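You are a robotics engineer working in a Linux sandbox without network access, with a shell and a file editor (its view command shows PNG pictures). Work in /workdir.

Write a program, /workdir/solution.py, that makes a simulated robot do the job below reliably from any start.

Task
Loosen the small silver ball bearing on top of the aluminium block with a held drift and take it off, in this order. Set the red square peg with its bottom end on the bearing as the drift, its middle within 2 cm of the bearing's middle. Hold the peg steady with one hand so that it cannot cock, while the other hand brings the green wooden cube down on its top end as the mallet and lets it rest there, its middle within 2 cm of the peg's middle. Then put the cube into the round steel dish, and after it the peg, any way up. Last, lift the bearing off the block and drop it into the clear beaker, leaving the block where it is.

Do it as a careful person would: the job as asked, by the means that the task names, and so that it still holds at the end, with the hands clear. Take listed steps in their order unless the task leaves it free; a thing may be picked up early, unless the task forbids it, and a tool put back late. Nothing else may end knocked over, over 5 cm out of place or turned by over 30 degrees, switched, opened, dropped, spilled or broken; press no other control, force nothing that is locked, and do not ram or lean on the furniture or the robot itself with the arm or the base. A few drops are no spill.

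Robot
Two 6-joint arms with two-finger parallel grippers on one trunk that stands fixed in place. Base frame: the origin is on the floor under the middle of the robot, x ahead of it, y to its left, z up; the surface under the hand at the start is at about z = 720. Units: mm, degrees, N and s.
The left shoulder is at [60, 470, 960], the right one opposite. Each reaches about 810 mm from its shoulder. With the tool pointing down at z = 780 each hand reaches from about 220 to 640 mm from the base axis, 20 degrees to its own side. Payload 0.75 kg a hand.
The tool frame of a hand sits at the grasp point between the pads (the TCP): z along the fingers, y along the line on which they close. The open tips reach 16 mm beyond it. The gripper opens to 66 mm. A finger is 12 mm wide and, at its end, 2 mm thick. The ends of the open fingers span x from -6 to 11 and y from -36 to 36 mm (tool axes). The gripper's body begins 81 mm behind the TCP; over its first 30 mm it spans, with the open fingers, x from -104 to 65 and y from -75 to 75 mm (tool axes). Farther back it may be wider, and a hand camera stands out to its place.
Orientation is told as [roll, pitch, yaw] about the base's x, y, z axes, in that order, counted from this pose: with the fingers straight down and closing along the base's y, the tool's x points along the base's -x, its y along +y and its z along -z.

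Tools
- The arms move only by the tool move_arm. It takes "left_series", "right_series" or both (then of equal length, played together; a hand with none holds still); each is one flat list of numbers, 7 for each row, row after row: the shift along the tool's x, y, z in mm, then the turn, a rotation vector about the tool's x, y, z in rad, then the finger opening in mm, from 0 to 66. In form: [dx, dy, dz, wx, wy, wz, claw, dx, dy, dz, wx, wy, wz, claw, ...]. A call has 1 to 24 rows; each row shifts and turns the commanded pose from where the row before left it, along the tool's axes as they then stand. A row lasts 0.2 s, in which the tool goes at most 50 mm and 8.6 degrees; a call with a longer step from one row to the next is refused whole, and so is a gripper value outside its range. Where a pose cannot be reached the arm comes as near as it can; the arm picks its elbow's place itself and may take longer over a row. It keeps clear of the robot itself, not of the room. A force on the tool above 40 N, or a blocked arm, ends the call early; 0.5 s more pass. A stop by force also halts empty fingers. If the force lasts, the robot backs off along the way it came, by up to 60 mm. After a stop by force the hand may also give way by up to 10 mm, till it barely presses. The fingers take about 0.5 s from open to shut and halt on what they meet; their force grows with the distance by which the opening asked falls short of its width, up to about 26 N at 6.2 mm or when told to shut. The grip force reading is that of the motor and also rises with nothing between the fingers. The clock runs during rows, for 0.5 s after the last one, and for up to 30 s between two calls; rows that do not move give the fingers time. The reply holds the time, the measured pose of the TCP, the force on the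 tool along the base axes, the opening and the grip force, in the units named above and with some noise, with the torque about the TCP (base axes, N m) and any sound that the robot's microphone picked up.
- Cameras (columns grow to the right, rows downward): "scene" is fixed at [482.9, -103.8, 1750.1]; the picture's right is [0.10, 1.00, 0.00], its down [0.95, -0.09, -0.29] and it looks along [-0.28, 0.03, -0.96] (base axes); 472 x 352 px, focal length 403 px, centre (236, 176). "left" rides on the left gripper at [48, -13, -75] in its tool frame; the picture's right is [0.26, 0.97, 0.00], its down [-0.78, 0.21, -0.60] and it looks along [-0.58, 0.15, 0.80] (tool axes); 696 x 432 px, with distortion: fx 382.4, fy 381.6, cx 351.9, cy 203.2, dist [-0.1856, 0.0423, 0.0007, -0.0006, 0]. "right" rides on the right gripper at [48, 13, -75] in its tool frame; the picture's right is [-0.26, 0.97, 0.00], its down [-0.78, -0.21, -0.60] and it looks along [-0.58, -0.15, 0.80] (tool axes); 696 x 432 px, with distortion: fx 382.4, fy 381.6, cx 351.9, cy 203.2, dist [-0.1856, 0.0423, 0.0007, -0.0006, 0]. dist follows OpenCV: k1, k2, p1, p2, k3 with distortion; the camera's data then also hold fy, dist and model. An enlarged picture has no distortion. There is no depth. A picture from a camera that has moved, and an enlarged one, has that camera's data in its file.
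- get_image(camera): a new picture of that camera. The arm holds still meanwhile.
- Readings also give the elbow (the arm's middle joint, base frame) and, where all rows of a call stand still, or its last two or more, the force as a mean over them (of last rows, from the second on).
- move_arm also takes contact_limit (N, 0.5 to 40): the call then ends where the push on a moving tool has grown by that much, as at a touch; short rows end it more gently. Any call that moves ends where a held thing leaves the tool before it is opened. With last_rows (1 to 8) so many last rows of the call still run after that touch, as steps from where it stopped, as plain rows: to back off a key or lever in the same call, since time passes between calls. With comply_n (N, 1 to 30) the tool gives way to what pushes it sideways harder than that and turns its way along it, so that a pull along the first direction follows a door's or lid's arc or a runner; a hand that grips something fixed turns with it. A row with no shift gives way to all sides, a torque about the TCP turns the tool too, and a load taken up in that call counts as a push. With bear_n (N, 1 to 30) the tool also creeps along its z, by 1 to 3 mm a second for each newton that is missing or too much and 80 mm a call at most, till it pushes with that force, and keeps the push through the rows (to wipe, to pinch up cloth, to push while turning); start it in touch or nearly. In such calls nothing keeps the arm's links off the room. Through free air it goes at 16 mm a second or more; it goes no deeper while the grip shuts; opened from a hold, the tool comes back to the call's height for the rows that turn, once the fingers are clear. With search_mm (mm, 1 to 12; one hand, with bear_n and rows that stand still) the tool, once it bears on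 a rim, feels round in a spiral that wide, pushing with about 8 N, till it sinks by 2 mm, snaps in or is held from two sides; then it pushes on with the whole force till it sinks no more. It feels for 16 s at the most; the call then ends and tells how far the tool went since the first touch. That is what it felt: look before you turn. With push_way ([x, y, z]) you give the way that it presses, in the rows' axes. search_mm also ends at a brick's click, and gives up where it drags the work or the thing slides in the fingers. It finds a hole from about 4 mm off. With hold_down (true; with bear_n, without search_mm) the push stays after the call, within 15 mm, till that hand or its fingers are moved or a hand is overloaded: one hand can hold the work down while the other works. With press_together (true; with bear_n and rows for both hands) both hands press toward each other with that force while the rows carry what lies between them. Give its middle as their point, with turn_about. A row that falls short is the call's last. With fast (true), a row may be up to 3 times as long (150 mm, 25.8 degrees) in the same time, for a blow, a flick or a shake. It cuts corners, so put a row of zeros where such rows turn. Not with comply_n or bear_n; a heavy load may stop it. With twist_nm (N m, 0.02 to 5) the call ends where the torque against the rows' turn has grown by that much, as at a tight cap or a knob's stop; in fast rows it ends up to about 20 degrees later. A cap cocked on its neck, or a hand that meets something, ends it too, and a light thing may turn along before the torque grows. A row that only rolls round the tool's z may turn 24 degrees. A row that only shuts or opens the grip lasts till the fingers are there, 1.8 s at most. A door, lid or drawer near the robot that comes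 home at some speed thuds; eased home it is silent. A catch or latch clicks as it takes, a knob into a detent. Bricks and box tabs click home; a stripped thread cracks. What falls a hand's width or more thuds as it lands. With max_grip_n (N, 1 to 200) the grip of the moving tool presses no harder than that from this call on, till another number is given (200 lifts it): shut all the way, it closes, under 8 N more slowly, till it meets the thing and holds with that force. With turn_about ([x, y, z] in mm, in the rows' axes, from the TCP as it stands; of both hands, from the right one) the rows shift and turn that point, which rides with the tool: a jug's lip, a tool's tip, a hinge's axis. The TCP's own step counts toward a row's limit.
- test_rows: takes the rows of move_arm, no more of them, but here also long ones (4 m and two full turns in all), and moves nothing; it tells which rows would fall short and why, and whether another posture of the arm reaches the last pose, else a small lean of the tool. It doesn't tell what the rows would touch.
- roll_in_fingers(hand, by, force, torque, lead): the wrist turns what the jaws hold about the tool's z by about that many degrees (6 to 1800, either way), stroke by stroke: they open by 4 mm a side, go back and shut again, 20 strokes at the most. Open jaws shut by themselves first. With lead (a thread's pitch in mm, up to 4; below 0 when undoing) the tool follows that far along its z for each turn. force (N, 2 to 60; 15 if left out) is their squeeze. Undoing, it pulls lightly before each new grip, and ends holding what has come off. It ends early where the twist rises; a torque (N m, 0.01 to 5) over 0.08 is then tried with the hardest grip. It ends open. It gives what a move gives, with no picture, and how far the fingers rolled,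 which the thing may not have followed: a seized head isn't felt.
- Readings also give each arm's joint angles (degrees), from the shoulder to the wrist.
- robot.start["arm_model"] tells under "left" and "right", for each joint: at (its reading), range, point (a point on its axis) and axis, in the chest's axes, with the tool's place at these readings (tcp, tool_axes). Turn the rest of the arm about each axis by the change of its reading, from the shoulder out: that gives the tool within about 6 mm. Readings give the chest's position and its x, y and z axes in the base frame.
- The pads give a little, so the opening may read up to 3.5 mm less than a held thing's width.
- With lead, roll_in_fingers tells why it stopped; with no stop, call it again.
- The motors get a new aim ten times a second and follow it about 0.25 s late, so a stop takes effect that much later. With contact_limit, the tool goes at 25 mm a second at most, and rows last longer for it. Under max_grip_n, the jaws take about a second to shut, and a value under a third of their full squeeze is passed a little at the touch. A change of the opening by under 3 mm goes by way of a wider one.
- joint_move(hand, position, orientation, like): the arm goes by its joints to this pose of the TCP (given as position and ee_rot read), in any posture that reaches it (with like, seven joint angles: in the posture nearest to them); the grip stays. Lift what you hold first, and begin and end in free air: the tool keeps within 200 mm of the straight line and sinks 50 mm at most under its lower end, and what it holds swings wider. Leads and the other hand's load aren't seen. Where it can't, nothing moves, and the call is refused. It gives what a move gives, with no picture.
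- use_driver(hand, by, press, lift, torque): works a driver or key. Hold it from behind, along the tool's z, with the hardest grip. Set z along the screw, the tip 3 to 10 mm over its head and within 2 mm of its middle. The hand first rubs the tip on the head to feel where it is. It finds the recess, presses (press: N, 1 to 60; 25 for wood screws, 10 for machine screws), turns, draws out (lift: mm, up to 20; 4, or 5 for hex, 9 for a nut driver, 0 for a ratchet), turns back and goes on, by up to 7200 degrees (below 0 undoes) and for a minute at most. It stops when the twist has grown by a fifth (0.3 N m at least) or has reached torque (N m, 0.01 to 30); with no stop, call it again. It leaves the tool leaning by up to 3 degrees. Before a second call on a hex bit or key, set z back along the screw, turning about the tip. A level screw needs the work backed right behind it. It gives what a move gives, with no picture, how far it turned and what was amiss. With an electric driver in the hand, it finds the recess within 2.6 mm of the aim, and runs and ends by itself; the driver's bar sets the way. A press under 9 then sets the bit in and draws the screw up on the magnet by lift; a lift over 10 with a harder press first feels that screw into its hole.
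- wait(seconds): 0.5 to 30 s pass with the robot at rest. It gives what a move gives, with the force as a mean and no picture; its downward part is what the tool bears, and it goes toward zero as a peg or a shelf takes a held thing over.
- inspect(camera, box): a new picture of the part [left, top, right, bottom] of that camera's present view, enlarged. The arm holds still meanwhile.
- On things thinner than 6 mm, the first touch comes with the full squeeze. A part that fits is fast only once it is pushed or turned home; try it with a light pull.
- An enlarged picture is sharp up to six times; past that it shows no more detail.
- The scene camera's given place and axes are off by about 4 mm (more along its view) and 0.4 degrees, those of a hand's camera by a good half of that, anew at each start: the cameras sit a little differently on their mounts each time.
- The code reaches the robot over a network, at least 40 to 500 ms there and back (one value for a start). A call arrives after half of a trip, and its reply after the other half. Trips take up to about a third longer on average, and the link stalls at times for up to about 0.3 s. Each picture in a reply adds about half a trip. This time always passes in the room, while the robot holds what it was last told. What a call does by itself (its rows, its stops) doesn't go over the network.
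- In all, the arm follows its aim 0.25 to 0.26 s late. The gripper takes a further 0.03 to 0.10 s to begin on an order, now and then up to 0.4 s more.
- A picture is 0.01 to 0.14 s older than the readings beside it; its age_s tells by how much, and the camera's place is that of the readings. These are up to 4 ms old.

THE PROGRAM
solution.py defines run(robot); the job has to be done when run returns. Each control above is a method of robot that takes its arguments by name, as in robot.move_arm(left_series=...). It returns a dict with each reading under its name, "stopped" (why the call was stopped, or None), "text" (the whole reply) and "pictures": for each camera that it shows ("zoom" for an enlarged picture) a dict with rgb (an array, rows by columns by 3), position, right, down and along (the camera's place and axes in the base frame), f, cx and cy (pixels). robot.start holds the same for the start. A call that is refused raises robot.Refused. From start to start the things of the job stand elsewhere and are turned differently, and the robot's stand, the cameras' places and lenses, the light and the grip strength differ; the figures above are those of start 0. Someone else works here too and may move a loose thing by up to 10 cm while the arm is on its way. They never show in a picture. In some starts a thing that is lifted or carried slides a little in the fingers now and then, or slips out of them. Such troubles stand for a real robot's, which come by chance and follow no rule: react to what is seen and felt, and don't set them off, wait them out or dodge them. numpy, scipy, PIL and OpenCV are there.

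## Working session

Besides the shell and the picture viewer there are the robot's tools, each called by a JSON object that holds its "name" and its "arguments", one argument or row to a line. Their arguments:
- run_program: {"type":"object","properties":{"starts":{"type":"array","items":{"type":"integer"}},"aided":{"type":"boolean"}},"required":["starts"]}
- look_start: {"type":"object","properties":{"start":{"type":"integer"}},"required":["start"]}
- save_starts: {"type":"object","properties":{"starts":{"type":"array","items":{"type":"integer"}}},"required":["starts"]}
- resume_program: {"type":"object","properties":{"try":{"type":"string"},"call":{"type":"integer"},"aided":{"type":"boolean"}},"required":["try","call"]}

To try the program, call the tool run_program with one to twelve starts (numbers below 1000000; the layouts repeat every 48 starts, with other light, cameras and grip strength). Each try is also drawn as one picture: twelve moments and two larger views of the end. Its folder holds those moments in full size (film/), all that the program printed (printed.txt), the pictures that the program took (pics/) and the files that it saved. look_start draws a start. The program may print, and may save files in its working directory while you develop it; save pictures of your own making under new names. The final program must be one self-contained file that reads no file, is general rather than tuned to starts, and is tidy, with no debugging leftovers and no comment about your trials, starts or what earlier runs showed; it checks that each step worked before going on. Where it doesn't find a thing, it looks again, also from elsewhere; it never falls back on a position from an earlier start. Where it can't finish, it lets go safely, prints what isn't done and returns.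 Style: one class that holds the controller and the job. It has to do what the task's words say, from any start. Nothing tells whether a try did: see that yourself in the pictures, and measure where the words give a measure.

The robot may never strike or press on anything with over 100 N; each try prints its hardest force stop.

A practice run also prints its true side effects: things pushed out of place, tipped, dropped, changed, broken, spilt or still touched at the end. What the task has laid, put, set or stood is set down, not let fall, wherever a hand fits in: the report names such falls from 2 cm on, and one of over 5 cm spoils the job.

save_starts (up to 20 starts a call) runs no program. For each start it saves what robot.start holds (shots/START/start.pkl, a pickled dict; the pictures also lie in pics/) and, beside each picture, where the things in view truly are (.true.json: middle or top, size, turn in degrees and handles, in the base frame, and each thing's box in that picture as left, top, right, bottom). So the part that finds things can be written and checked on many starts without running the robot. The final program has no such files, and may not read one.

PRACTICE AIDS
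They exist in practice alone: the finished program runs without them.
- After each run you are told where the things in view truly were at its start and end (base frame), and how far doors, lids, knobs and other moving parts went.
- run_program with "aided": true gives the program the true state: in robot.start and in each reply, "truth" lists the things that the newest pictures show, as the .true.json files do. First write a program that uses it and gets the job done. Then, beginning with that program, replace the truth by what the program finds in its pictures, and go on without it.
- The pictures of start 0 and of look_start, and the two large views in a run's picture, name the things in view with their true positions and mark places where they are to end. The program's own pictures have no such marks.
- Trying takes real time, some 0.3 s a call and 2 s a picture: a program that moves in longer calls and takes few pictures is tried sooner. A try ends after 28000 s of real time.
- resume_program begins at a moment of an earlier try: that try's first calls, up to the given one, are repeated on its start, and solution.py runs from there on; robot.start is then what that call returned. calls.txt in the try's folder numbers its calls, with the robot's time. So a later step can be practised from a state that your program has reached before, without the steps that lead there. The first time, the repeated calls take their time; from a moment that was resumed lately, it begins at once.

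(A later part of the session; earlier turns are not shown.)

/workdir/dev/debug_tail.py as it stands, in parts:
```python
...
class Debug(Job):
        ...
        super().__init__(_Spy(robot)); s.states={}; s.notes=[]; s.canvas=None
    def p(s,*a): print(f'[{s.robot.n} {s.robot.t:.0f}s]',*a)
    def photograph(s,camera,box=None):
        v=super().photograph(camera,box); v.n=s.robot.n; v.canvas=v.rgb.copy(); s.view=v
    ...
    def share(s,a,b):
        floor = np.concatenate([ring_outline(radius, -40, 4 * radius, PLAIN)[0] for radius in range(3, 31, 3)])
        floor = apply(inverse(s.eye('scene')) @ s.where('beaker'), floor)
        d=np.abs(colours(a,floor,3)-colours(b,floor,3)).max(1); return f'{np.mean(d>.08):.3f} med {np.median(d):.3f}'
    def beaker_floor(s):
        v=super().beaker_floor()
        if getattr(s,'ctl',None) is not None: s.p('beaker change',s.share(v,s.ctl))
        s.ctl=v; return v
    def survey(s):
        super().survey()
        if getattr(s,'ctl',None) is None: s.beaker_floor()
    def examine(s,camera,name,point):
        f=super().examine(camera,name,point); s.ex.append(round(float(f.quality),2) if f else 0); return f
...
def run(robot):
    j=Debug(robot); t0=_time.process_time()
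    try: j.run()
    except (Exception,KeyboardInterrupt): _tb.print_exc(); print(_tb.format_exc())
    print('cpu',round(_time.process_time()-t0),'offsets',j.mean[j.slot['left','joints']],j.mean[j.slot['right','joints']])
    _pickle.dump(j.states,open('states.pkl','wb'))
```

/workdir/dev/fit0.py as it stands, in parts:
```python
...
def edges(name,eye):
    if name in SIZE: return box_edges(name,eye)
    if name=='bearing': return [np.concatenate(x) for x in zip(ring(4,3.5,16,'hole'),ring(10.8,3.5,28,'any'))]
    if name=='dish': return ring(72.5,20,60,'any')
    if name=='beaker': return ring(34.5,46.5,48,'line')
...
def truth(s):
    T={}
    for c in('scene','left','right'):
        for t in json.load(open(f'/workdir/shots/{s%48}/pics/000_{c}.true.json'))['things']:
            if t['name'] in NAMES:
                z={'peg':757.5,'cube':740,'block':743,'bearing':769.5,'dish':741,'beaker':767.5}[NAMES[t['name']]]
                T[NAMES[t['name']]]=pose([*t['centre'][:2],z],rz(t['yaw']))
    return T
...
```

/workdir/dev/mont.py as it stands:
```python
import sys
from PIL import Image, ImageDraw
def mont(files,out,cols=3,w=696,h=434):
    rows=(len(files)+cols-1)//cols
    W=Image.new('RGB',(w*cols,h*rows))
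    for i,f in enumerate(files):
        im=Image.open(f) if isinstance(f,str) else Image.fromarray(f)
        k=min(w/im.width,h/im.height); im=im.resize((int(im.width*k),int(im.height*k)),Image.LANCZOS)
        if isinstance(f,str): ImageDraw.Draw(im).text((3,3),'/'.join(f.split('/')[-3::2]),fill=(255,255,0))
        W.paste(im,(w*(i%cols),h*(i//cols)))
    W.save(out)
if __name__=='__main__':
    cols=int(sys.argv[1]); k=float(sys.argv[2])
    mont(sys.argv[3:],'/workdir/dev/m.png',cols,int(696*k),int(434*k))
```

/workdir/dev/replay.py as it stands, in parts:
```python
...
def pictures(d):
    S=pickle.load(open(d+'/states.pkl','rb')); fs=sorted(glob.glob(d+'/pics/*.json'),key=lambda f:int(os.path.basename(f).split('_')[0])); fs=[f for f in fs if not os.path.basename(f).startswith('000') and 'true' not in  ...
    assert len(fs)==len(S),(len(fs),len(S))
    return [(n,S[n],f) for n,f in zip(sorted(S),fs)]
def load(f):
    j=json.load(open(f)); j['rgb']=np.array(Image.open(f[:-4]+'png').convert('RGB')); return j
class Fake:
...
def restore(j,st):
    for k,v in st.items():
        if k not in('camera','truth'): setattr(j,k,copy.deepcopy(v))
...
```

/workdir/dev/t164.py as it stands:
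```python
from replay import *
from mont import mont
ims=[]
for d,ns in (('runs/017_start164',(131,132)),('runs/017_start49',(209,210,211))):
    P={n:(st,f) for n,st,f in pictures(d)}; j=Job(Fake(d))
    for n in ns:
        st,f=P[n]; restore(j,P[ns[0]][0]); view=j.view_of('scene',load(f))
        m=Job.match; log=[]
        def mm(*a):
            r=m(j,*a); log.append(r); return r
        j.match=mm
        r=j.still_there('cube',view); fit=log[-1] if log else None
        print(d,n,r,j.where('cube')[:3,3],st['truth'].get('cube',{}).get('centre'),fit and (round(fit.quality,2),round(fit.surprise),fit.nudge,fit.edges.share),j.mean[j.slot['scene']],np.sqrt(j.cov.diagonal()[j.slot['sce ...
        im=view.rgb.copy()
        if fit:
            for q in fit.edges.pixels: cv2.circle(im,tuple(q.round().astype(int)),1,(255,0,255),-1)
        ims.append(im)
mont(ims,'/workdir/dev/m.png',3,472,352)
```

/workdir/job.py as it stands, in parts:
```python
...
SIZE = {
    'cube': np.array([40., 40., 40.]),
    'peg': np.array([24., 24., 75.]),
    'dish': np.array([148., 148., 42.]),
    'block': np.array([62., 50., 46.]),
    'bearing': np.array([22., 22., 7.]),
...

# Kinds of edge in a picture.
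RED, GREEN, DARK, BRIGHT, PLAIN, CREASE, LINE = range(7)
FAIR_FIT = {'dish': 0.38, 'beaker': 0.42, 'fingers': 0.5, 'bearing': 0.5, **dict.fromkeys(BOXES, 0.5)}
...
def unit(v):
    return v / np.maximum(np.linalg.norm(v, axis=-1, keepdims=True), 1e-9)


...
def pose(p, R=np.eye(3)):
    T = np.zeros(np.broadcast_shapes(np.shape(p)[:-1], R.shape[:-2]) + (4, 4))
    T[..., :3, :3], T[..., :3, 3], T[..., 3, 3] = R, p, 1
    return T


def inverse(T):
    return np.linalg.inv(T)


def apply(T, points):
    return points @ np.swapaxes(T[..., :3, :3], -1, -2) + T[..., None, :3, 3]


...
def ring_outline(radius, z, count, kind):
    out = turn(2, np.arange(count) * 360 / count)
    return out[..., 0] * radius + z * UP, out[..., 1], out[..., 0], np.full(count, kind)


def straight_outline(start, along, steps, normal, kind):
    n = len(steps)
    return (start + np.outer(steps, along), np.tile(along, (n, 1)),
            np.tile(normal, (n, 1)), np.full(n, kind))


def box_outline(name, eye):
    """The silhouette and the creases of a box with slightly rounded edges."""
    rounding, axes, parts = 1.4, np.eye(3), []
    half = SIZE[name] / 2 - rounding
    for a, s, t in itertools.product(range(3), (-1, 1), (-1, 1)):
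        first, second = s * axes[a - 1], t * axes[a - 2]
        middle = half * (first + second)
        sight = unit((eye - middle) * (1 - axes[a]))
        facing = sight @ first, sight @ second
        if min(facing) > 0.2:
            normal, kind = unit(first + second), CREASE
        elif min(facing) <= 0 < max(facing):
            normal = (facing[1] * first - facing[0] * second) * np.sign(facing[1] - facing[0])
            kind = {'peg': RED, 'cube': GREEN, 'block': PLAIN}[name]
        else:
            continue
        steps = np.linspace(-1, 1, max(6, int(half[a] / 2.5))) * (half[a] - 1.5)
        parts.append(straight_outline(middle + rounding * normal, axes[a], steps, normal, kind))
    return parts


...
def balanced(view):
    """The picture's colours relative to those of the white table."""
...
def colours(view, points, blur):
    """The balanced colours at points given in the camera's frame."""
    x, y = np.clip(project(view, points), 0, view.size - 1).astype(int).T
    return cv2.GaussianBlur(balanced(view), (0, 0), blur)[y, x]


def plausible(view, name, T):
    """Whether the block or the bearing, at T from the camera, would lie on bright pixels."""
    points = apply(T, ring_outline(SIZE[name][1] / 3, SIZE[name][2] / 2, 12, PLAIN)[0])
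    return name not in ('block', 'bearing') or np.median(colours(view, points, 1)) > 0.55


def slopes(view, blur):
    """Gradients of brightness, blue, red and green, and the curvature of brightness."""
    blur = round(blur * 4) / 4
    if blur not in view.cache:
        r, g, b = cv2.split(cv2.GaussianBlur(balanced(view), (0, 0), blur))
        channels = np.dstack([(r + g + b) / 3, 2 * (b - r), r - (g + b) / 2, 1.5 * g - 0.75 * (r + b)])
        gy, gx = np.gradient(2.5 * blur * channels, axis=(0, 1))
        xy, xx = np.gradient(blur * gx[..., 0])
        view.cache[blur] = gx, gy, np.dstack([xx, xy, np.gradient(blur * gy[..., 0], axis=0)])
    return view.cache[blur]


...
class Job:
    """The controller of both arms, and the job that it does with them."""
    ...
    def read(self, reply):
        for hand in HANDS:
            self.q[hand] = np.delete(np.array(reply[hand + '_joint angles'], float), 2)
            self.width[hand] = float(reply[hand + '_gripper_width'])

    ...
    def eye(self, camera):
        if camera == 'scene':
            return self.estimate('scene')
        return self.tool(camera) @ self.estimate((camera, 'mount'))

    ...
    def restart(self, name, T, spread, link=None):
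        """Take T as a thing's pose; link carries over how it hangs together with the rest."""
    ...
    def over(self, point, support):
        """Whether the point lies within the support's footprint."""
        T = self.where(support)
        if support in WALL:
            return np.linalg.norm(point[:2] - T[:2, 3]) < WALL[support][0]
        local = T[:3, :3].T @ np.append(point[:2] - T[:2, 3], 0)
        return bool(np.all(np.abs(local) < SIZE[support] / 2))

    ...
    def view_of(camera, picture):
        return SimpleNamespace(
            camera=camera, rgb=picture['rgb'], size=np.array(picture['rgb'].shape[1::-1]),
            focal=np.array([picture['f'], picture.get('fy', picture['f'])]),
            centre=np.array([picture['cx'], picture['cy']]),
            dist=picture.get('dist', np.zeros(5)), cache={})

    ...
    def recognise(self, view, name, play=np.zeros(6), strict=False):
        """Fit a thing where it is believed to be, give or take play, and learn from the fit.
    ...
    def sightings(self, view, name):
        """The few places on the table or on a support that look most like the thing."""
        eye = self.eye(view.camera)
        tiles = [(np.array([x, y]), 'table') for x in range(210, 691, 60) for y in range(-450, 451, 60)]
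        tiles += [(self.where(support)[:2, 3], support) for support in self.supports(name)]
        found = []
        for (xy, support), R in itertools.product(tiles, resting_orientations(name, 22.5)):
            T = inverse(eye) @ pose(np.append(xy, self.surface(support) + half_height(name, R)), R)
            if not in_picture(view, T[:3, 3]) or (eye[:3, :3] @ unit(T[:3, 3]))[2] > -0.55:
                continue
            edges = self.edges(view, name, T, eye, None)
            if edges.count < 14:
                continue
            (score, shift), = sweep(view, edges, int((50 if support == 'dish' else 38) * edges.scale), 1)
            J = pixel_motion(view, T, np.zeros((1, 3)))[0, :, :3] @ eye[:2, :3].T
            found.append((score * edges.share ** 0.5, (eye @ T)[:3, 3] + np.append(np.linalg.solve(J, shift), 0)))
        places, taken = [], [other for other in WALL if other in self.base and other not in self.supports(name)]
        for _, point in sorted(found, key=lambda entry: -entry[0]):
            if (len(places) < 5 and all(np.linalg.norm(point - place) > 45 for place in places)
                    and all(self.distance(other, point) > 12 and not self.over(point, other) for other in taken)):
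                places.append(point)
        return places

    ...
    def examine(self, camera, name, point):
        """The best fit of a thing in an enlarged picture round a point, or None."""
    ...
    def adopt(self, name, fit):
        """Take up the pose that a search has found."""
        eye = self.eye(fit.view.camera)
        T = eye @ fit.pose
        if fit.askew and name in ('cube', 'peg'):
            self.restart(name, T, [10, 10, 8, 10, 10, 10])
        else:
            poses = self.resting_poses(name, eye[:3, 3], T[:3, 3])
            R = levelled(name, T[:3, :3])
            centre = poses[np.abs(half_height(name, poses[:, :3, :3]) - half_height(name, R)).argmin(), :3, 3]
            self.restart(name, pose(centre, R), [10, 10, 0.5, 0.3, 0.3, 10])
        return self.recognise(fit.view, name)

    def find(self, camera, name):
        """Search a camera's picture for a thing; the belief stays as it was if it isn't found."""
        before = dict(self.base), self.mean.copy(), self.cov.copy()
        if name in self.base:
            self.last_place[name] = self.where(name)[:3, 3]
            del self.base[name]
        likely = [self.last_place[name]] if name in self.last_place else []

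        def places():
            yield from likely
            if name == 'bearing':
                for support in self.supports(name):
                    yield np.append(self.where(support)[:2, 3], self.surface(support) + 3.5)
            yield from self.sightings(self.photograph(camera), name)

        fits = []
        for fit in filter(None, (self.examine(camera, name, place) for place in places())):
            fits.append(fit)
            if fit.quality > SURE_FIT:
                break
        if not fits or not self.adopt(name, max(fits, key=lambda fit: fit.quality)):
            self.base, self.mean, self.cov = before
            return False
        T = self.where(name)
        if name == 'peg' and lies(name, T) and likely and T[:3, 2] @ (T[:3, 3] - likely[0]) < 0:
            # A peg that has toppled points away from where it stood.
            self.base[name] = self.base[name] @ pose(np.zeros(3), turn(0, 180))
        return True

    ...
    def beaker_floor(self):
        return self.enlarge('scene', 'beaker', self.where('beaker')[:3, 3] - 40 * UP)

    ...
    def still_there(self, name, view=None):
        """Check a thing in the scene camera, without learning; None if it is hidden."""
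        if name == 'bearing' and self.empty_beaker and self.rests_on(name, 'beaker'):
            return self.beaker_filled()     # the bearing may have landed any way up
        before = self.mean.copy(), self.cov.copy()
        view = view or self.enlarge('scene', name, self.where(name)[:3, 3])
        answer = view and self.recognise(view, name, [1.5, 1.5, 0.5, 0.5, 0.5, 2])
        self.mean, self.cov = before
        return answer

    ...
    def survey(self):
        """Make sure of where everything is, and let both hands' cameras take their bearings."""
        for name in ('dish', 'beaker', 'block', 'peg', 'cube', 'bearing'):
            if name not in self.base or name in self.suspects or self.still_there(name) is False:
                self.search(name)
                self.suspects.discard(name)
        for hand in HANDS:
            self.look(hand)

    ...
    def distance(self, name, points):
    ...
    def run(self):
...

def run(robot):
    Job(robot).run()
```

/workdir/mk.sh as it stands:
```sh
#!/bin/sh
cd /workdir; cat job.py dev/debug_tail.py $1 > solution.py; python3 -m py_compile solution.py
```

```bash
cd /workdir; export OMP_NUM_THREADS=1 OPENBLAS_NUM_THREADS=1; python3 - <<'E'
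s=open('job.py').read()
def rep(a,b):
    global s
    assert s.count(a)==1,(a,s.count(a))
    s=s.replace(a,b)
s=s.replace('CREASE','FAINT')
rep('# Kinds of edge in a picture.\n','# Kinds of edge in a picture; a faint one helps a fit, but need not show.\n')
rep('''            continue
        steps = np.linspace(-1, 1, max(6''','''            continue
        if name == 'block' and a != 2:
            kind = PLAIN if middle[2] > 0 else FAINT    # its sides mirror the table
        steps = np.linspace(-1, 1, max(6''')
rep('''        r, g, b = cv2.split(cv2.GaussianBlur(balanced(view), (0, 0), blur))
        channels = np.dstack([(r + g + b) / 3, 2 * (b - r), r - (g + b) / 2, 1.5 * g - 0.75 * (r + b)])
        gy, gx = np.gradient(2.5 * blur * channels, axis=(0, 1))
''','''        r, g, b = cv2.split(balanced(view))
        grey = (r + g + b) / 3
        channels = np.dstack([grey, 2 * (b - r), 1.5 * (r - grey), 1.9 * (g - grey) / (grey + 0.3)])
        gy, gx = np.gradient(2.5 * blur * cv2.GaussianBlur(channels, (0, 0), blur), axis=(0, 1))
''')
rep('''    """Whether the block or the bearing, at T from the camera, would lie on bright pixels."""
    points = apply(T, ring_outline(SIZE[name][1] / 3, SIZE[name][2] / 2, 12, PLAIN)[0])
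    return name not in ('block', 'bearing') or np.median(colours(view, points, 1)) > 0.55
''','''    """Whether the colour fits a thing at T from the camera: metal is bright, and the block bluish."""
    points = apply(T, ring_outline(SIZE[name][1] / 3, SIZE[name][2] / 2, 12, PLAIN)[0])
    r, g, b = np.median(colours(view, points, 1), axis=0)
    return {'block': g > 0.55 and b - r > 0.04, 'bearing': g > 0.55}.get(name, True)
''')
rep('''            if (len(places) < 5 and all(np.linalg.norm(point - place) > 45 for place in places)
                    and all(self.distance(other, point) > 12 and not self.over(point, other) for other in taken)):
''','''            if (len(places) < 5 and all(np.linalg.norm(point - place) > 45 for place in places)
                    and all(self.distance(other, point) > 12 and not self.over(point, other) for other in taken)
                    and plausible(view, name, inverse(eye) @ pose(point))):
''')
rep('''            self.restart(name, T, [10, 10, 8, 10, 10, 10])
''','''            self.restart(name, T, [30, 30, 8, 10, 10, 10])
''')
rep('''            self.restart(name, pose(centre, R), [10, 10, 0.5, 0.3, 0.3, 10])
        return self.recognise(fit.view, name)
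''','''            self.restart(name, pose(centre, R), [30, 30, 0.5, 0.3, 0.3, 10])
        self.recognise(fit.view, name)
''')
rep('''        if not fits or not self.adopt(name, max(fits, key=lambda fit: fit.quality)):
            self.base, self.mean, self.cov = before
            return False
''','''        if not fits:
            self.base = before
            return False
        self.adopt(name, max(fits, key=lambda fit: fit.quality))
''')
rep('''        before = dict(self.base), self.mean.copy(), self.cov.copy()
        if name in self.base:
            self.last_place''','''        before = dict(self.base)
        if name in self.base:
            self.last_place''')
rep("[1.5, 1.5, 0.5, 0.5, 0.5, 2])","[1.5, 1.5, 0.5, 3, 3, 2])")
rep("for name in ('dish', 'beaker', 'block', 'peg', 'cube', 'bearing'):","for name in ('dish', 'beaker', 'cube', 'peg', 'block', 'bearing'):")
open('job.py','w').write(s)
E
python3 dev/t164.py; cat > dev/tsight.py <<'E'
from replay import *
from fit0 import truth
out=[]
ds=sorted(glob.glob('runs/01[4567]_*'))[int(sys.argv[1])::2]
for d in ds:
    P=pictures(d); j=Job(Fake(d)); k=int(d.split('start')[1]); tr=truth(k%48)
    full=[p for p in P if p[1]['camera']=='scene' and 'beaker' in p[1]['base'] and load(p[2])['f']<600][0]
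    restore(j,full[1]); view=j.view_of('scene',load(full[2])); o=d[5:]+' '
    for name in('block','cube','peg'):
        pl=j.sightings(view,name); o+=f"{name} {[i for i,p in enumerate(pl) if np.linalg.norm(p-tr[name][:3,3])<35]}/{len(pl)} "
    qs=[]
    for n,st,f in P:
        if n>22 or st['camera']!='scene' or 'beaker' not in st['base'] or 'block' in st['base']: continue
        v=j.view_of('scene',load(f))
        if v.focal[0]<600: continue
        j.enlarge=lambda *a:v; e=j.eye('scene'); r=e[:3,:3]@np.append((v.size/2-v.centre)/v.focal,1); p=e[:3,3]+r*(743-e[2,3])/r[2]
        fit=j.examine('scene','block',p); qs.append((('T' if np.linalg.norm(p-tr['block'][:3,3])<40 else 'f')+(f'{fit.quality:.2f}'+(f'e{np.linalg.norm((e@fit.pose)[:2,3]-tr["block"][:2,3]):.0f}') if fit else '0')))
    print(o,qs,flush=True)
E
python3 dev/tsight.py 0 > dev/p0.txt 2>&1 & python3 dev/tsight.py 1 > dev/p1.txt 2>&1; wait; cat dev/p0.txt dev/p1.txt
```

```text
runs/017_start164 131 True [ 296.  -117.2  754.2] [293.0, -117.0, 754.0] (np.float64(0.88), 0, array([ 1. , -0.7, -5.2, -0.8,  0.7, -0. ]), np.float64(1.0)) [-0.3 -1.6 -1.6  0.1  0.2  0.1] [4.  3.9 3.1 0.2 0.2 0.3]
runs/017_start164 132 True [ 296.  -117.2  754.2] [293.0, -117.0, 754.0] (np.float64(0.88), 0, array([ 1. , -0.7, -5.3, -0.8,  0.7, -0. ]), np.float64(1.0)) [-0.3 -1.6 -1.6  0.1  0.2  0.1] [4.  3.9 3.1 0.2 0.2 0.3]
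runs/017_start49 209 True [ 301.3 -124.4  754.2] [296.0, -126.0, 754.0] (np.float64(0.81), 1, array([ -0.2,   0.4, -11.8,   0.6,   0.1,   0.8]), np.float64(0.9523809523809523)) [-0.6  0.  -0.7 -0.3  0.2  0. ] [4.2 4.  4.1 0.2 0.2 0.3]
runs/017_start49 210 True [ 301.3 -124.4  754.2] [296.0, -126.0, 754.0] (np.float64(0.82), 1, array([ -0.1,   0.4, -12.3,   0.5,   0.1,   0.9]), np.float64(1.0)) [-0.6  0.  -0.7 -0.3  0.2  0. ] [4.2 4.  4.1 0.2 0.2 0.3]
runs/017_start49 211 True [ 301.3 -124.4  754.2] [296.0, -126.0, 754.0] (np.float64(0.82), 1, array([ -0.1,   0.4, -12. ,   0.5,   0.2,   0.8]), np.float64(1.0)) [-0.6  0.  -0.7 -0.3  0.2  0. ] [4.2 4.  4.1 0.2 0.2 0.3]
014_start98 block [0]/2 cube [0]/5 peg [0]/5  ['T0.73e7']
015_start105 block [0]/2 cube [0]/5 peg [0]/5  ['T0.81e4']
015_start129 block [0]/3 cube [0]/5 peg [0]/5  ['T0.83e5']
015_start99 block [0]/2 cube [0]/5 peg [0]/5  ['T0.82e5']
016_start107 block [0]/2 cube [0]/5 peg [0]/5  ['T0.77e11']
016_start131 block [0]/3 cube [0]/5 peg [0]/5  ['T0.75e7']
016_start49 block [0]/4 cube [0]/5 peg [0]/5  ['f0']
016_start99 block [0]/2 cube [0]/5 peg [0]/5  ['T0.82e5']
017_start152 block [0]/2 cube [0]/5 peg [0]/5  ['T0.87e6']
017_start156 block [0]/2 cube [0]/5 peg [0]/5  ['T0.82e7']
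017_start161 block [0]/3 cube [0]/5 peg [0]/5  ['T0.80e4']
017_start164 block [0]/2 cube [0]/5 peg [0]/5  ['T0.88e6']
017_start49 block [0]/4 cube [0]/5 peg [0]/5  ['f0', 'f0', 'f0', 'f0', 'T0.84e13']
015_start100 block [0]/3 cube [0]/5 peg [0]/5  ['T0.83e2']
015_start107 block [0]/2 cube [0]/5 peg [0]/5  ['f0']
015_start97 block [0]/4 cube [0]/5 peg [0]/5  ['T0.83e4']
016_start103 block [0]/4 cube [0]/5 peg [0]/5  ['T0.81e1']
016_start128 block [0]/2 cube [0]/5 peg [0]/5  ['T0.83e13']
016_start140 block [0]/2 cube [0]/5 peg [0]/5  ['T0.69e4']
016_start59 block [0]/5 cube [0]/5 peg [0]/5  ['T0.70e6']
017_start150 block [0]/2 cube [0]/5 peg [0]/5  ['f0', 'f0', 'f0', 'T0.70e9', 'f0']
017_start154 block [0]/2 cube [0]/5 peg [0]/5  ['T0.81e12']
017_start158 block [0]/3 cube [0]/5 peg [0]/5  ['T0.76e10']
017_start162 block [0]/5 cube [0]/5 peg [0]/5  ['f0', 'f0', 'T0.80e9', 'f0', 'f0']
017_start166 block [0]/3 cube [0]/5 peg [0]/5  ['T0.76e5']
```

```bash
cd /workdir; export OMP_NUM_THREADS=1 OPENBLAS_NUM_THREADS=1; cat > dev/tb2.py <<'E'
from replay import *
from fit0 import truth
from mont import mont
ims=[]
for d in ('runs/017_start150','runs/016_start140','runs/016_start59','runs/014_start98'):
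    P=pictures(d); j=Job(Fake(d)); k=int(d.split('start')[1]); tr=truth(k%48)
    full=[p for p in P if p[1]['camera']=='scene' and 'beaker' in p[1]['base'] and load(p[2])['f']<600][0]; restore(j,full[1])
    for n,st,f in P:
        if n>22 or st['camera']!='scene' or 'beaker' not in st['base'] or 'block' in st['base']: continue
        v=j.view_of('scene',load(f))
        if v.focal[0]<600: continue
        j.enlarge=lambda *a:v; e=j.eye('scene'); r=e[:3,:3]@np.append((v.size/2-v.centre)/v.focal,1); p=e[:3,3]+r*(743-e[2,3])/r[2]
        fit=j.examine('scene','block',p)
        if fit:
            print(fit.quality,fit.askew,fit.nudge,fit.edges.count)
            im=cv2.resize(v.rgb,None,fx=2,fy=2)
            for q,kd in zip(fit.edges.pixels,fit.edges.kinds): cv2.circle(im,tuple((q*2+.5).round().astype(int)),2,(255,0,0) if kd!=FAINT else (0,0,255),-1)
            c=(fit.edges.pixels.mean(0)*2).astype(int); c=np.clip(c,250,np.array(im.shape[1::-1])-250); ims.append(im[c[1]-250:c[1]+250,c[0]-250:c[0]+250])
mont(ims,'/workdir/dev/m.png',4,450,450)
E
python3 dev/tb2.py
```

```text
0.6951141518908724 0 [ 1.2  2.3  3.9  1.9 -1.4  0.1] 45
0.6924748002017537 0 [ 4.2  5.   0.9  1.7 -1.2 -0.3] 45
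0.7019136070749304 0 [ 4.1  2.4  5.6 -0.2 -0.4  0. ] 45
0.7326079650408085 0 [ 0.2  2.7 -5.9 -0.6  0.4  0.3] 36
```

View /workdir/dev/m.png

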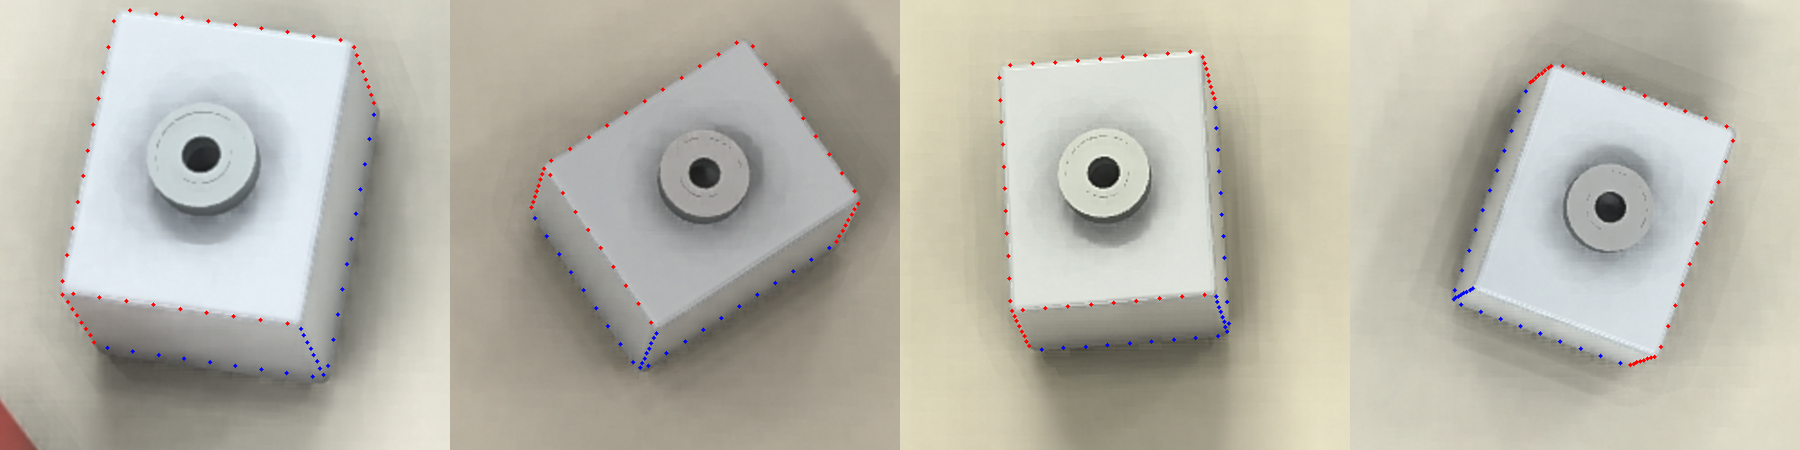

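```bash
cd /workdir; export OMP_NUM_THREADS=1 OPENBLAS_NUM_THREADS=1; python3 - <<'E'
s=open('job.py').read()
def rep(a,b):
    global s
    assert s.count(a)==1,(a,s.count(a))
    s=s.replace(a,b)
rep('''        if min(facing) > 0.2:
            normal, kind = unit(first + second), FAINT
''','''        # The block's sides mirror the table, so that only its top stands out.
        metal_top = name == 'block' and middle[2] > 0
        if min(facing) > (0 if metal_top else 0.2):
            normal, kind = unit(first + second), FAINT
''')
rep('''{'peg': RED, 'cube': GREEN, 'block': PLAIN}[name]''','''{'peg': RED, 'cube': GREEN, 'block': FAINT}[name]''')
rep('''        if name == 'block' and a != 2:
            kind = PLAIN if middle[2] > 0 else FAINT    # its sides mirror the table
''','')
rep('''        parts.append(straight_outline(middle + rounding * normal, axes[a], steps, normal, kind))
''','''        parts.append(straight_outline(middle + rounding * normal, axes[a], steps, normal,
                                      PLAIN if metal_top else kind))
''')
open('job.py','w').write(s)
E
python3 dev/tsight.py 0 > dev/p0.txt 2>&1 & python3 dev/tsight.py 1 > dev/p1.txt 2>&1; wait; cat dev/p0.txt dev/p1.txt | sed 's/cube .0..5 peg .0..5//' | paste - -
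```

```text
014_start98 block [0]/2   ['T0.82e7']	015_start105 block [0]/2   ['T0.84e4']
015_start129 block [0]/3   ['T0.82e5']	015_start99 block [0]/2   ['T0.64e5']
016_start107 block [0]/2   ['T0.68e11']	016_start131 block [0]/4   ['T0.83e7']
016_start49 block [0]/3   ['f0']	016_start99 block [0]/2   ['T0.64e5']
017_start152 block [0]/2   ['T0.78e6']	017_start156 block [0]/2   ['T0.82e8']
017_start161 block [0]/3   ['T0.82e4']	017_start164 block [0]/2   ['T0.85e6']
017_start49 block [0]/3   ['f0', 'f0', 'f0', 'f0', 'T0.86e13']	015_start100 block [0]/3   ['T0.81e2']
015_start107 block [0]/2   ['f0']	015_start97 block [0]/4   ['T0.86e4']
016_start103 block [0]/2   ['T0.83e1']	016_start128 block [0]/2   ['T0.77e8']
016_start140 block [0]/3   ['T0.81e4']	016_start59 block [0]/5   ['T0.84e6']
017_start150 block [0]/2   ['f0', 'f0', 'f0', 'T0.80e9', 'f0.62e229']	017_start154 block [0]/2   ['T0.83e12']
017_start158 block [0]/3   ['T0.87e10']	017_start162 block [0]/5   ['f0', 'f0', 'T0.87e9', 'f0', 'f0']
017_start166 block [0]/3   ['T0.75e5']	
```

```bash
cd /workdir; export OMP_NUM_THREADS=1 OPENBLAS_NUM_THREADS=1; sed -i "s/for d in ('runs\/017_start150'.*/for d in ('runs\/016_start99','runs\/016_start107','runs\/017_start166','runs\/016_start128','runs\/017_start150'):/" dev/tb2.py; sed -i "s/'\/workdir\/dev\/m.png',4,450,450/'\/workdir\/dev\/m.png',3,500,500/" dev/tb2.py; python3 dev/tb2.py
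```

```text
0.6379747552638227 0 [ 2.2  3.  -4.9  0.8 -0.1 -0.2] 40
0.6772479700457553 0 [ 3.5  3.5  0.8  1.   0.7 -0.1] 40
0.7503675770770465 0 [ 1.7  1.5 -2.7  0.8 -0.  -0.6] 40
0.7690812609803873 0 [ -4.4  -6.  -37.9  -3.3   1.7  -0.1] 40
0.796578943010643 0 [ 1.3  2.3  3.5  1.9 -1.6  0.2] 40
0.6164911093624419 0 [-0.8 -4.5 30.2 -2.1  2.6 -0.1] 40
```

View /workdir/dev/m.png

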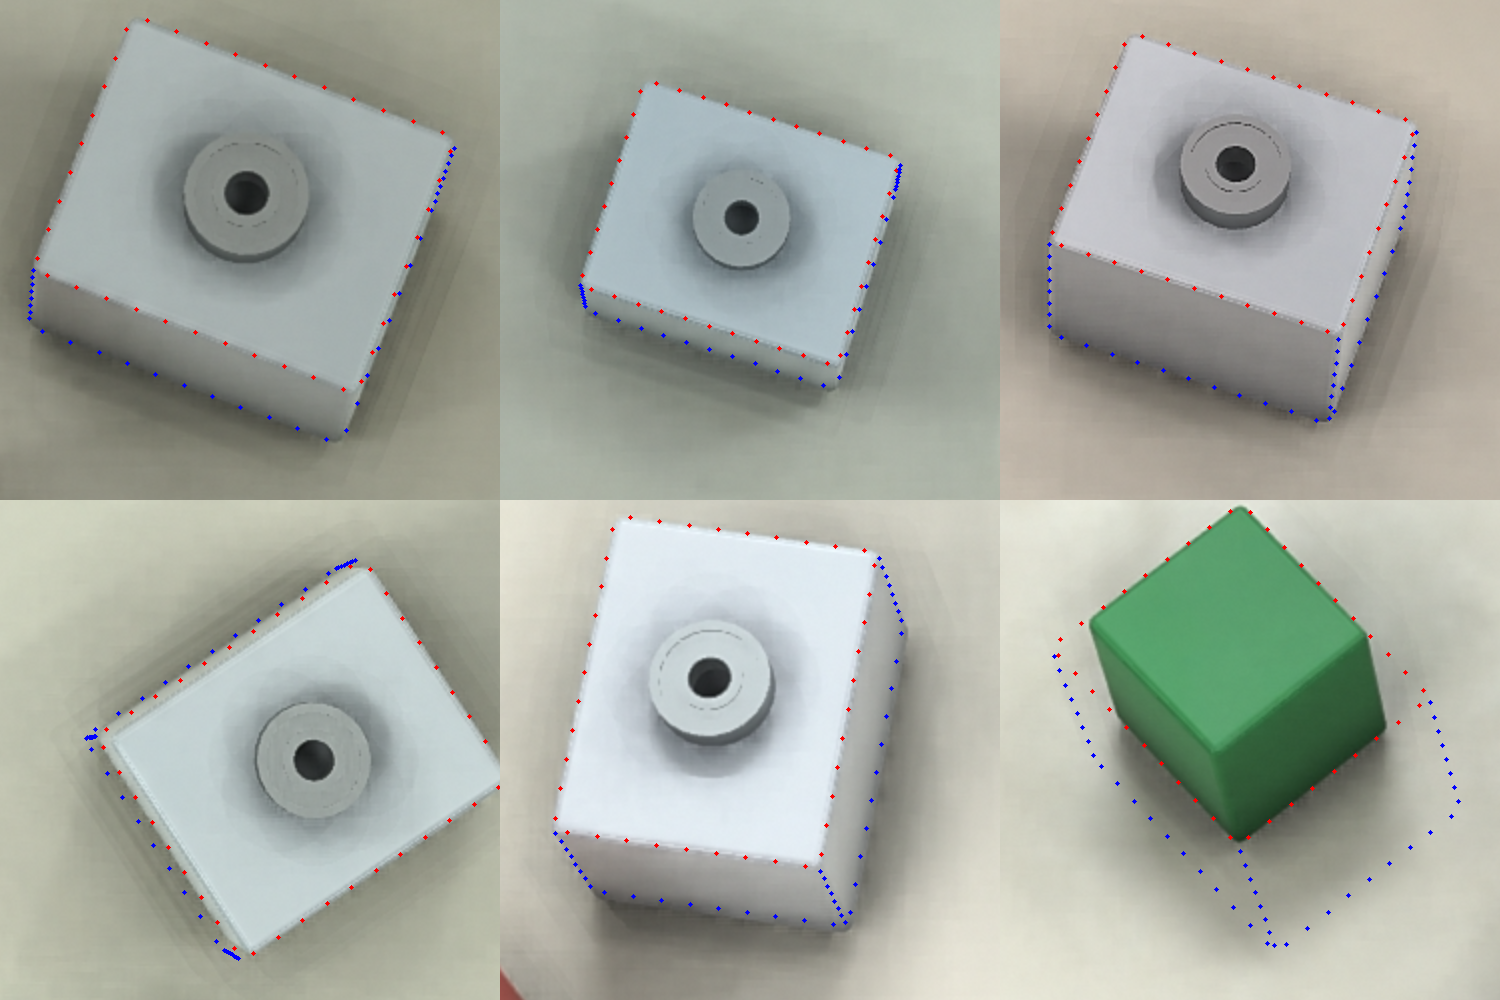

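```bash
cd /workdir; export OMP_NUM_THREADS=1 OPENBLAS_NUM_THREADS=1; python3 - <<'E'
s=open('job.py').read()
def rep(a,b):
    global s
    assert s.count(a)==1,(a,s.count(a))
    s=s.replace(a,b)
rep('''        # The block's sides mirror the table, so that only its top stands out.
        metal_top = name == 'block' and middle[2] > 0
        if min(facing) > (0 if metal_top else 0.2):
''','''        if min(facing) > 0.2:
''')
rep('''{'peg': RED, 'cube': GREEN, 'block': FAINT}[name]''','''{'peg': RED, 'cube': GREEN, 'block': PLAIN}[name]''')
rep('''        steps = np.linspace(-1, 1, max(6''','''        if name == 'block' and a != 2:
            kind = PLAIN if middle[2] > 0 else FAINT    # its sides mirror the table
        steps = np.linspace(-1, 1, max(6''')
rep('''        parts.append(straight_outline(middle + rounding * normal, axes[a], steps, normal,
                                      PLAIN if metal_top else kind))
''','''        parts.append(straight_outline(middle + rounding * normal, axes[a], steps, normal, kind))
''')
rep('''    r, g, b = np.median(colours(view, points, 1), axis=0)
    return {'block': g > 0.55 and b - r > 0.04, 'bearing': g > 0.55}.get(name, True)
''','''    red, _, blue = np.median(colours(view, points, 1), axis=0)
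    return {'block': red > 0.55 and blue - red > 0.04, 'bearing': red > 0.5}.get(name, True)
''')
open('job.py','w').write(s)
s=open('dev/debug_tail.py').read()
s=s.replace("        if getattr(s,'ctl',None) is not None: s.p('beaker change',s.share(v,s.ctl))\n        s.ctl=v; return v","        if s.empty_beaker: s.p('beaker change',s.share(v,s.empty_beaker))\n        return v")
s=s.replace("""    def survey(s):
        super().survey()
        if getattr(s,'ctl',None) is None: s.beaker_floor()
""","")
# keep the tool's reply short: the log goes to a file, only the gist is printed
s=s.replace("def p(s,*a): print(f'[{s.robot.n} {s.robot.t:.0f}s]',*a)","def p(s,*a):\n        with open('log.txt','a') as f: print(f'[{s.robot.n} {s.robot.t:.0f}s]',*a,file=f)")
s=s.replace("def run(robot):\n    j=Debug","_print=print\ndef print(*a,**k):\n    _print(*a,**k)\n    if 'file' not in k:\n        with open('log.txt','a') as f: _print(*a,file=f)\ndef run(robot):\n    j=Debug")
s=s.replace("print('cpu',round(_time.process_time()-t0),'offsets',j.mean[j.slot['left','joints']],j.mean[j.slot['right','joints']])","j.p('cpu',round(_time.process_time()-t0),'offsets',j.mean[j.slot['left','joints']],j.mean[j.slot['right','joints']])")
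open('dev/debug_tail.py','w').write(s)
E
python3 dev/tb2.py; ./mk.sh; cp job.py dev/job_v7.py
```

```text
0.8208930729686144 0 [ 2.3  2.5 -1.9  0.6  0.2 -0.1] 47
0.7663359205656269 0 [ 3.4  3.  -3.1  1.5  0.7 -0.1] 36
0.7579072850194752 0 [ 1.7  1.5 -3.1  0.9 -0.1 -0.6] 47
0.8277438238293934 0 [ 1.   0.7 -1.9 -0.6  0.5  0.1] 36
0.6951141518908724 0 [ 1.2  2.3  3.9  1.9 -1.4  0.1] 45
```

{"name": "run_program", "arguments": {
  "starts": [150,164,168,169,170,172,174,176,178,180,181,182],
  "aided": true
}}

```text
start 150: the program ran to its end; ended at 398 s after 196 calls; force stops 0; side effects: none; picture: runs/018_start150/film.png
truly, at the start (base frame, mm): square peg middle [463.0, 65.0, 757.0], turned 77.0 degrees; ball bearing middle [420.0, 0.0, 769.0], turned -90.0 degrees; wooden cube middle [435.0, -226.0, 740.0], turned 140.0 degrees; steel parts dish middle [286.0, -146.0, 741.0], turned -146.0 degrees; lab beaker middle [342.0, 237.0, 767.0], turned -155.0 degrees; aluminium block middle [420.0, 0.0, 743.0], turned -90.0 degrees; keyboard middle [700.0, 240.0, 733.0], turned -87.0 degrees; video lead middle [616.0, 508.0, 755.0]
truly, at the end (base frame, mm): square peg middle [264.0, -131.0, 771.0], turned 150.0 degrees; ball bearing middle [344.0, 226.0, 727.0], turned -93.0 degrees; wooden cube middle [309.0, -159.0, 754.0], turned -30.0 degrees; steel parts dish middle [286.0, -146.0, 741.0], turned -146.0 degrees; lab beaker middle [342.0, 237.0, 767.0], turned -155.0 degrees; video lead middle [616.0, 508.0, 755.0]; log book middle [458.0, 860.0, 1060.0], turned -88.0 degrees
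The job is done.

start 164: the program ran to its end; ended at 434 s after 206 calls; force stops 0; side effects: none; picture: runs/018_start164/film.png
truly, at the start (base frame, mm): square peg middle [549.0, 251.0, 757.0], turned 152.0 degrees; ball bearing middle [470.0, 0.0, 769.0], turned -90.0 degrees; wooden cube middle [467.0, -219.0, 740.0], turned -29.0 degrees; steel parts dish middle [304.0, -139.0, 741.0], turned 4.0 degrees; lab beaker middle [279.0, 71.0, 767.0], turned -137.0 degrees; aluminium block middle [470.0, 0.0, 743.0], turned -90.0 degrees
truly, at the end (base frame, mm): square peg middle [317.0, -161.0, 771.0], turned -60.0 degrees; ball bearing middle [275.0, 73.0, 727.0], turned -85.0 degrees; wooden cube middle [293.0, -117.0, 754.0], turned 120.0 degrees; steel parts dish middle [304.0, -139.0, 741.0], turned 4.0 degrees; lab beaker middle [279.0, 71.0, 767.0], turned -137.0 degrees; log book middle [508.0, 860.0, 1060.0], turned -88.0 degrees; video lead middle [666.0, 507.0, 755.0]
The job is done.

start 168: the program ran to its end; ended at 392 s after 192 calls; force stops 0; side effects: none; picture: runs/018_start168/film.png
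truly, at the start (base frame, mm): square peg middle [460.0, 97.0, 757.0], turned -83.0 degrees; ball bearing middle [420.0, -50.0, 769.0], turned -90.0 degrees; wooden cube middle [524.0, -292.0, 740.0], turned -180.0 degrees; steel parts dish middle [346.0, -194.0, 741.0], turned -82.0 degrees; lab beaker middle [267.0, 110.0, 767.0], turned -95.0 degrees; aluminium block middle [420.0, -50.0, 743.0], turned -90.0 degrees; computer mouse middle [720.0, -140.0, 739.0], turned -98.0 degrees
truly, at the end (base frame, mm): square peg middle [347.0, -218.0, 771.0], turned -90.0 degrees; ball bearing middle [264.0, 115.0, 727.0], turned -89.0 degrees; wooden cube middle [346.0, -170.0, 754.0], turned 179.0 degrees; steel parts dish middle [346.0, -194.0, 741.0], turned -82.0 degrees; lab beaker middle [267.0, 110.0, 767.0], turned -95.0 degrees; log book middle [458.0, 810.0, 1060.0], turned -88.0 degrees; video lead middle [616.0, 457.0, 755.0]; computer tower middle [460.0, 812.0, 888.0], turned -90.0 degrees
The job is done.

start 169: the program ran to its end; ended at 395 s after 192 calls; force stops 0; side effects: none; picture: runs/018_start169/film.png
truly, at the start (base frame, mm): square peg middle [321.0, 18.0, 757.0], turned 100.0 degrees; ball bearing middle [420.0, -50.0, 769.0], turned -90.0 degrees; wooden cube middle [501.0, -342.0, 740.0], turned -169.0 degrees; steel parts dish middle [303.0, -142.0, 741.0], turned -85.0 degrees; lab beaker middle [236.0, 191.0, 767.0], turned -177.0 degrees; aluminium block middle [420.0, -50.0, 743.0], turned -90.0 degrees; computer mouse middle [720.0, -140.0, 739.0], turned -98.0 degrees
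truly, at the end (base frame, mm): square peg middle [279.0, -142.0, 771.0], turned -1.0 degrees; ball bearing middle [236.0, 189.0, 727.0], turned -90.0 degrees; wooden cube middle [328.0, -141.0, 754.0], turned 90.0 degrees; steel parts dish middle [303.0, -142.0, 741.0], turned -85.0 degrees; lab beaker middle [236.0, 191.0, 767.0], turned -177.0 degrees; log book middle [458.0, 810.0, 1060.0], turned -88.0 degrees; video lead middle [616.0, 458.0, 755.0]; computer tower middle [460.0, 812.0, 888.0], turned -90.0 degrees
The job is done.

start 170: the program ran to its end; ended at 396 s after 194 calls; force stops 0; side effects: none; picture: runs/018_start170/film.png
truly, at the start (base frame, mm): square peg middle [497.0, 205.0, 757.0], turned -98.0 degrees; ball bearing middle [470.0, -50.0, 769.0], turned -90.0 degrees; wooden cube middle [509.0, -308.0, 740.0], turned 82.0 degrees; steel parts dish middle [362.0, -255.0, 741.0], turned -103.0 degrees; lab beaker middle [426.0, 106.0, 767.0], turned 74.0 degrees; aluminium block middle [470.0, -50.0, 743.0], turned -90.0 degrees
truly, at the end (base frame, mm): square peg middle [376.0, -278.0, 771.0], turned 30.0 degrees; ball bearing middle [425.0, 106.0, 727.0], turned -90.0 degrees; wooden cube middle [351.0, -234.0, 754.0], turned 120.0 degrees; steel parts dish middle [362.0, -255.0, 741.0], turned -103.0 degrees; lab beaker middle [426.0, 106.0, 767.0], turned 74.0 degrees; log book middle [508.0, 810.0, 1060.0], turned -88.0 degrees; computer tower middle [510.0, 812.0, 888.0], turned -90.0 degrees; video lead middle [666.0, 457.0, 755.0]
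The job is done.

start 172: the program ran to its end; ended at 409 s after 193 calls; force stops 0; side effects: none; picture: runs/018_start172/film.png
truly, at the start (base frame, mm): square peg middle [468.0, 187.0, 757.0], turned 141.0 degrees; ball bearing middle [420.0, -50.0, 769.0], turned -90.0 degrees; wooden cube middle [450.0, -317.0, 740.0], turned -134.0 degrees; steel parts dish middle [312.0, -238.0, 741.0], turned 103.0 degrees; lab beaker middle [331.0, 196.0, 767.0], turned 48.0 degrees; aluminium block middle [420.0, -50.0, 743.0], turned -90.0 degrees
truly, at the end (base frame, mm): square peg middle [299.0, -215.0, 771.0], turned -150.0 degrees; ball bearing middle [331.0, 197.0, 727.0], turned -90.0 degrees; wooden cube middle [326.0, -256.0, 754.0], turned -60.0 degrees; steel parts dish middle [312.0, -238.0, 741.0], turned 103.0 degrees; lab beaker middle [331.0, 196.0, 767.0], turned 48.0 degrees; log book middle [458.0, 810.0, 1060.0], turned -88.0 degrees; video lead middle [616.0, 458.0, 755.0]; computer tower middle [460.0, 812.0, 888.0], turned -90.0 degrees
The job is done.

start 174: the program ran to its end; ended at 461 s after 201 calls; force stops 0; side effects: none; picture: runs/018_start174/film.png
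truly, at the start (base frame, mm): square peg middle [465.0, 141.0, 757.0], turned 156.0 degrees; ball bearing middle [470.0, -50.0, 769.0], turned -90.0 degrees; wooden cube middle [561.0, -306.0, 740.0], turned 134.0 degrees; steel parts dish middle [334.0, -272.0, 741.0], turned 67.0 degrees; lab beaker middle [268.0, 55.0, 767.0], turned -119.0 degrees; aluminium block middle [470.0, -50.0, 743.0], turned -90.0 degrees
truly, at the end (base frame, mm): square peg middle [358.0, -284.0, 771.0], turned -31.0 degrees; ball bearing middle [267.0, 52.0, 727.0], turned -90.0 degrees; wooden cube middle [315.0, -258.0, 754.0], turned -120.0 degrees; steel parts dish middle [334.0, -272.0, 741.0], turned 67.0 degrees; lab beaker middle [268.0, 55.0, 767.0], turned -119.0 degrees; log book middle [508.0, 810.0, 1060.0], turned -88.0 degrees; computer tower middle [510.0, 812.0, 888.0], turned -90.0 degrees; video lead middle [666.0, 458.0, 755.0]
The job is done.

start 176: the program ran to its end; ended at 566 s after 233 calls; force stops 0; side effects: none; picture: runs/018_start176/film.png
truly, at the start (base frame, mm): square peg middle [447.0, 203.0, 757.0], turned 26.0 degrees; ball bearing middle [470.0, 0.0, 769.0], turned -90.0 degrees; wooden cube middle [531.0, -84.0, 740.0], turned -148.0 degrees; steel parts dish middle [304.0, -149.0, 741.0], turned -152.0 degrees; lab beaker middle [303.0, 73.0, 767.0], turned 7.0 degrees; aluminium block middle [470.0, 0.0, 743.0], turned -90.0 degrees
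truly, at the end (base frame, mm): square peg middle [317.0, -170.0, 771.0], turned 32.0 degrees; ball bearing middle [299.0, 78.0, 727.0], turned -167.0 degrees; wooden cube middle [293.0, -129.0, 754.0], turned -60.0 degrees; steel parts dish middle [304.0, -149.0, 741.0], turned -152.0 degrees; lab beaker middle [303.0, 73.0, 767.0], turned 7.0 degrees; log book middle [508.0, 860.0, 1060.0], turned -88.0 degrees; video lead middle [666.0, 508.0, 755.0]
The job is done.

start 178: the program ran to its end; ended at 462 s after 222 calls; force stops 0; side effects: none; picture: runs/018_start178/film.png
truly, at the start (base frame, mm): square peg middle [588.0, 153.0, 757.0], turned 2.0 degrees; ball bearing middle [470.0, 0.0, 769.0], turned -90.0 degrees; wooden cube middle [588.0, -252.0, 740.0], turned -81.0 degrees; steel parts dish middle [362.0, -140.0, 741.0], turned -106.0 degrees; lab beaker middle [363.0, 34.0, 767.0], turned -91.0 degrees; aluminium block middle [470.0, 0.0, 743.0], turned -90.0 degrees
truly, at the end (base frame, mm): square peg middle [375.0, -161.0, 771.0], turned 30.0 degrees; ball bearing middle [361.0, 32.0, 727.0], turned -90.0 degrees; wooden cube middle [353.0, -119.0, 754.0], turned 29.0 degrees; steel parts dish middle [362.0, -140.0, 741.0], turned -106.0 degrees; lab beaker middle [363.0, 34.0, 767.0], turned -91.0 degrees; log book middle [508.0, 860.0, 1060.0], turned -88.0 degrees; video lead middle [666.0, 507.0, 755.0]
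Setback: the cube has been moved.
The job is done.

start 180: the program ran to its end; ended at 449 s after 200 calls; force stops 0; side effects: none; picture: runs/018_start180/film.png
truly, at the start (base frame, mm): square peg middle [417.0, 69.0, 757.0], turned -8.0 degrees; ball bearing middle [420.0, -50.0, 769.0], turned -90.0 degrees; wooden cube middle [526.0, -106.0, 740.0], turned 36.0 degrees; steel parts dish middle [308.0, -290.0, 741.0], turned 61.0 degrees; lab beaker middle [258.0, 65.0, 767.0], turned -121.0 degrees; aluminium block middle [420.0, -50.0, 743.0], turned -90.0 degrees
truly, at the end (base frame, mm): square peg middle [286.0, -277.0, 771.0], turned 60.0 degrees; ball bearing middle [256.0, 62.0, 727.0], turned -87.0 degrees; wooden cube middle [329.0, -301.0, 754.0], turned 150.0 degrees; steel parts dish middle [308.0, -290.0, 741.0], turned 61.0 degrees; lab beaker middle [258.0, 65.0, 767.0], turned -121.0 degrees; log book middle [458.0, 810.0, 1060.0], turned -88.0 degrees; video lead middle [616.0, 457.0, 755.0]; computer tower middle [460.0, 812.0, 888.0], turned -90.0 degrees
The job is done.

start 181: the program ran to its end; ended at 427 s after 198 calls; force stops 0; side effects: none; picture: runs/018_start181/film.png
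truly, at the start (base frame, mm): square peg middle [358.0, 83.0, 757.0], turned 26.0 degrees; ball bearing middle [470.0, 0.0, 769.0], turned -90.0 degrees; wooden cube middle [564.0, -222.0, 740.0], turned -34.0 degrees; steel parts dish middle [304.0, -237.0, 741.0], turned 41.0 degrees; lab beaker middle [405.0, 167.0, 767.0], turned 133.0 degrees; aluminium block middle [470.0, 0.0, 743.0], turned -90.0 degrees
truly, at the end (base frame, mm): square peg middle [317.0, -260.0, 771.0], turned 30.0 degrees; ball bearing middle [401.0, 171.0, 727.0], turned -90.0 degrees; wooden cube middle [292.0, -217.0, 754.0], turned 30.0 degrees; steel parts dish middle [304.0, -237.0, 741.0], turned 41.0 degrees; lab beaker middle [405.0, 167.0, 767.0], turned 133.0 degrees; log book middle [508.0, 860.0, 1060.0], turned -88.0 degrees; video lead middle [666.0, 508.0, 755.0]
The job is done.

start 182: the program ran to its end; ended at 434 s after 204 calls; force stops 0; side effects: none; picture: runs/018_start182/film.png
truly, at the start (base frame, mm): square peg middle [373.0, 168.0, 757.0], turned 59.0 degrees; ball bearing middle [420.0, -50.0, 769.0], turned -90.0 degrees; wooden cube middle [459.0, -361.0, 740.0], turned -180.0 degrees; steel parts dish middle [306.0, -328.0, 741.0], turned 148.0 degrees; lab beaker middle [307.0, 7.0, 767.0], turned -68.0 degrees; aluminium block middle [420.0, -50.0, 743.0], turned -90.0 degrees
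truly, at the end (base frame, mm): square peg middle [282.0, -314.0, 771.0], turned -121.0 degrees; ball bearing middle [308.0, 5.0, 727.0], turned -85.0 degrees; wooden cube middle [325.0, -339.0, 754.0], turned -121.0 degrees; steel parts dish middle [306.0, -328.0, 741.0], turned 148.0 degrees; lab beaker middle [307.0, 7.0, 767.0], turned -68.0 degrees; log book middle [458.0, 810.0, 1060.0], turned -88.0 degrees; video lead middle [616.0, 457.0, 755.0]; computer tower middle [460.0, 812.0, 888.0], turned -90.0 degrees
The job is done.
```

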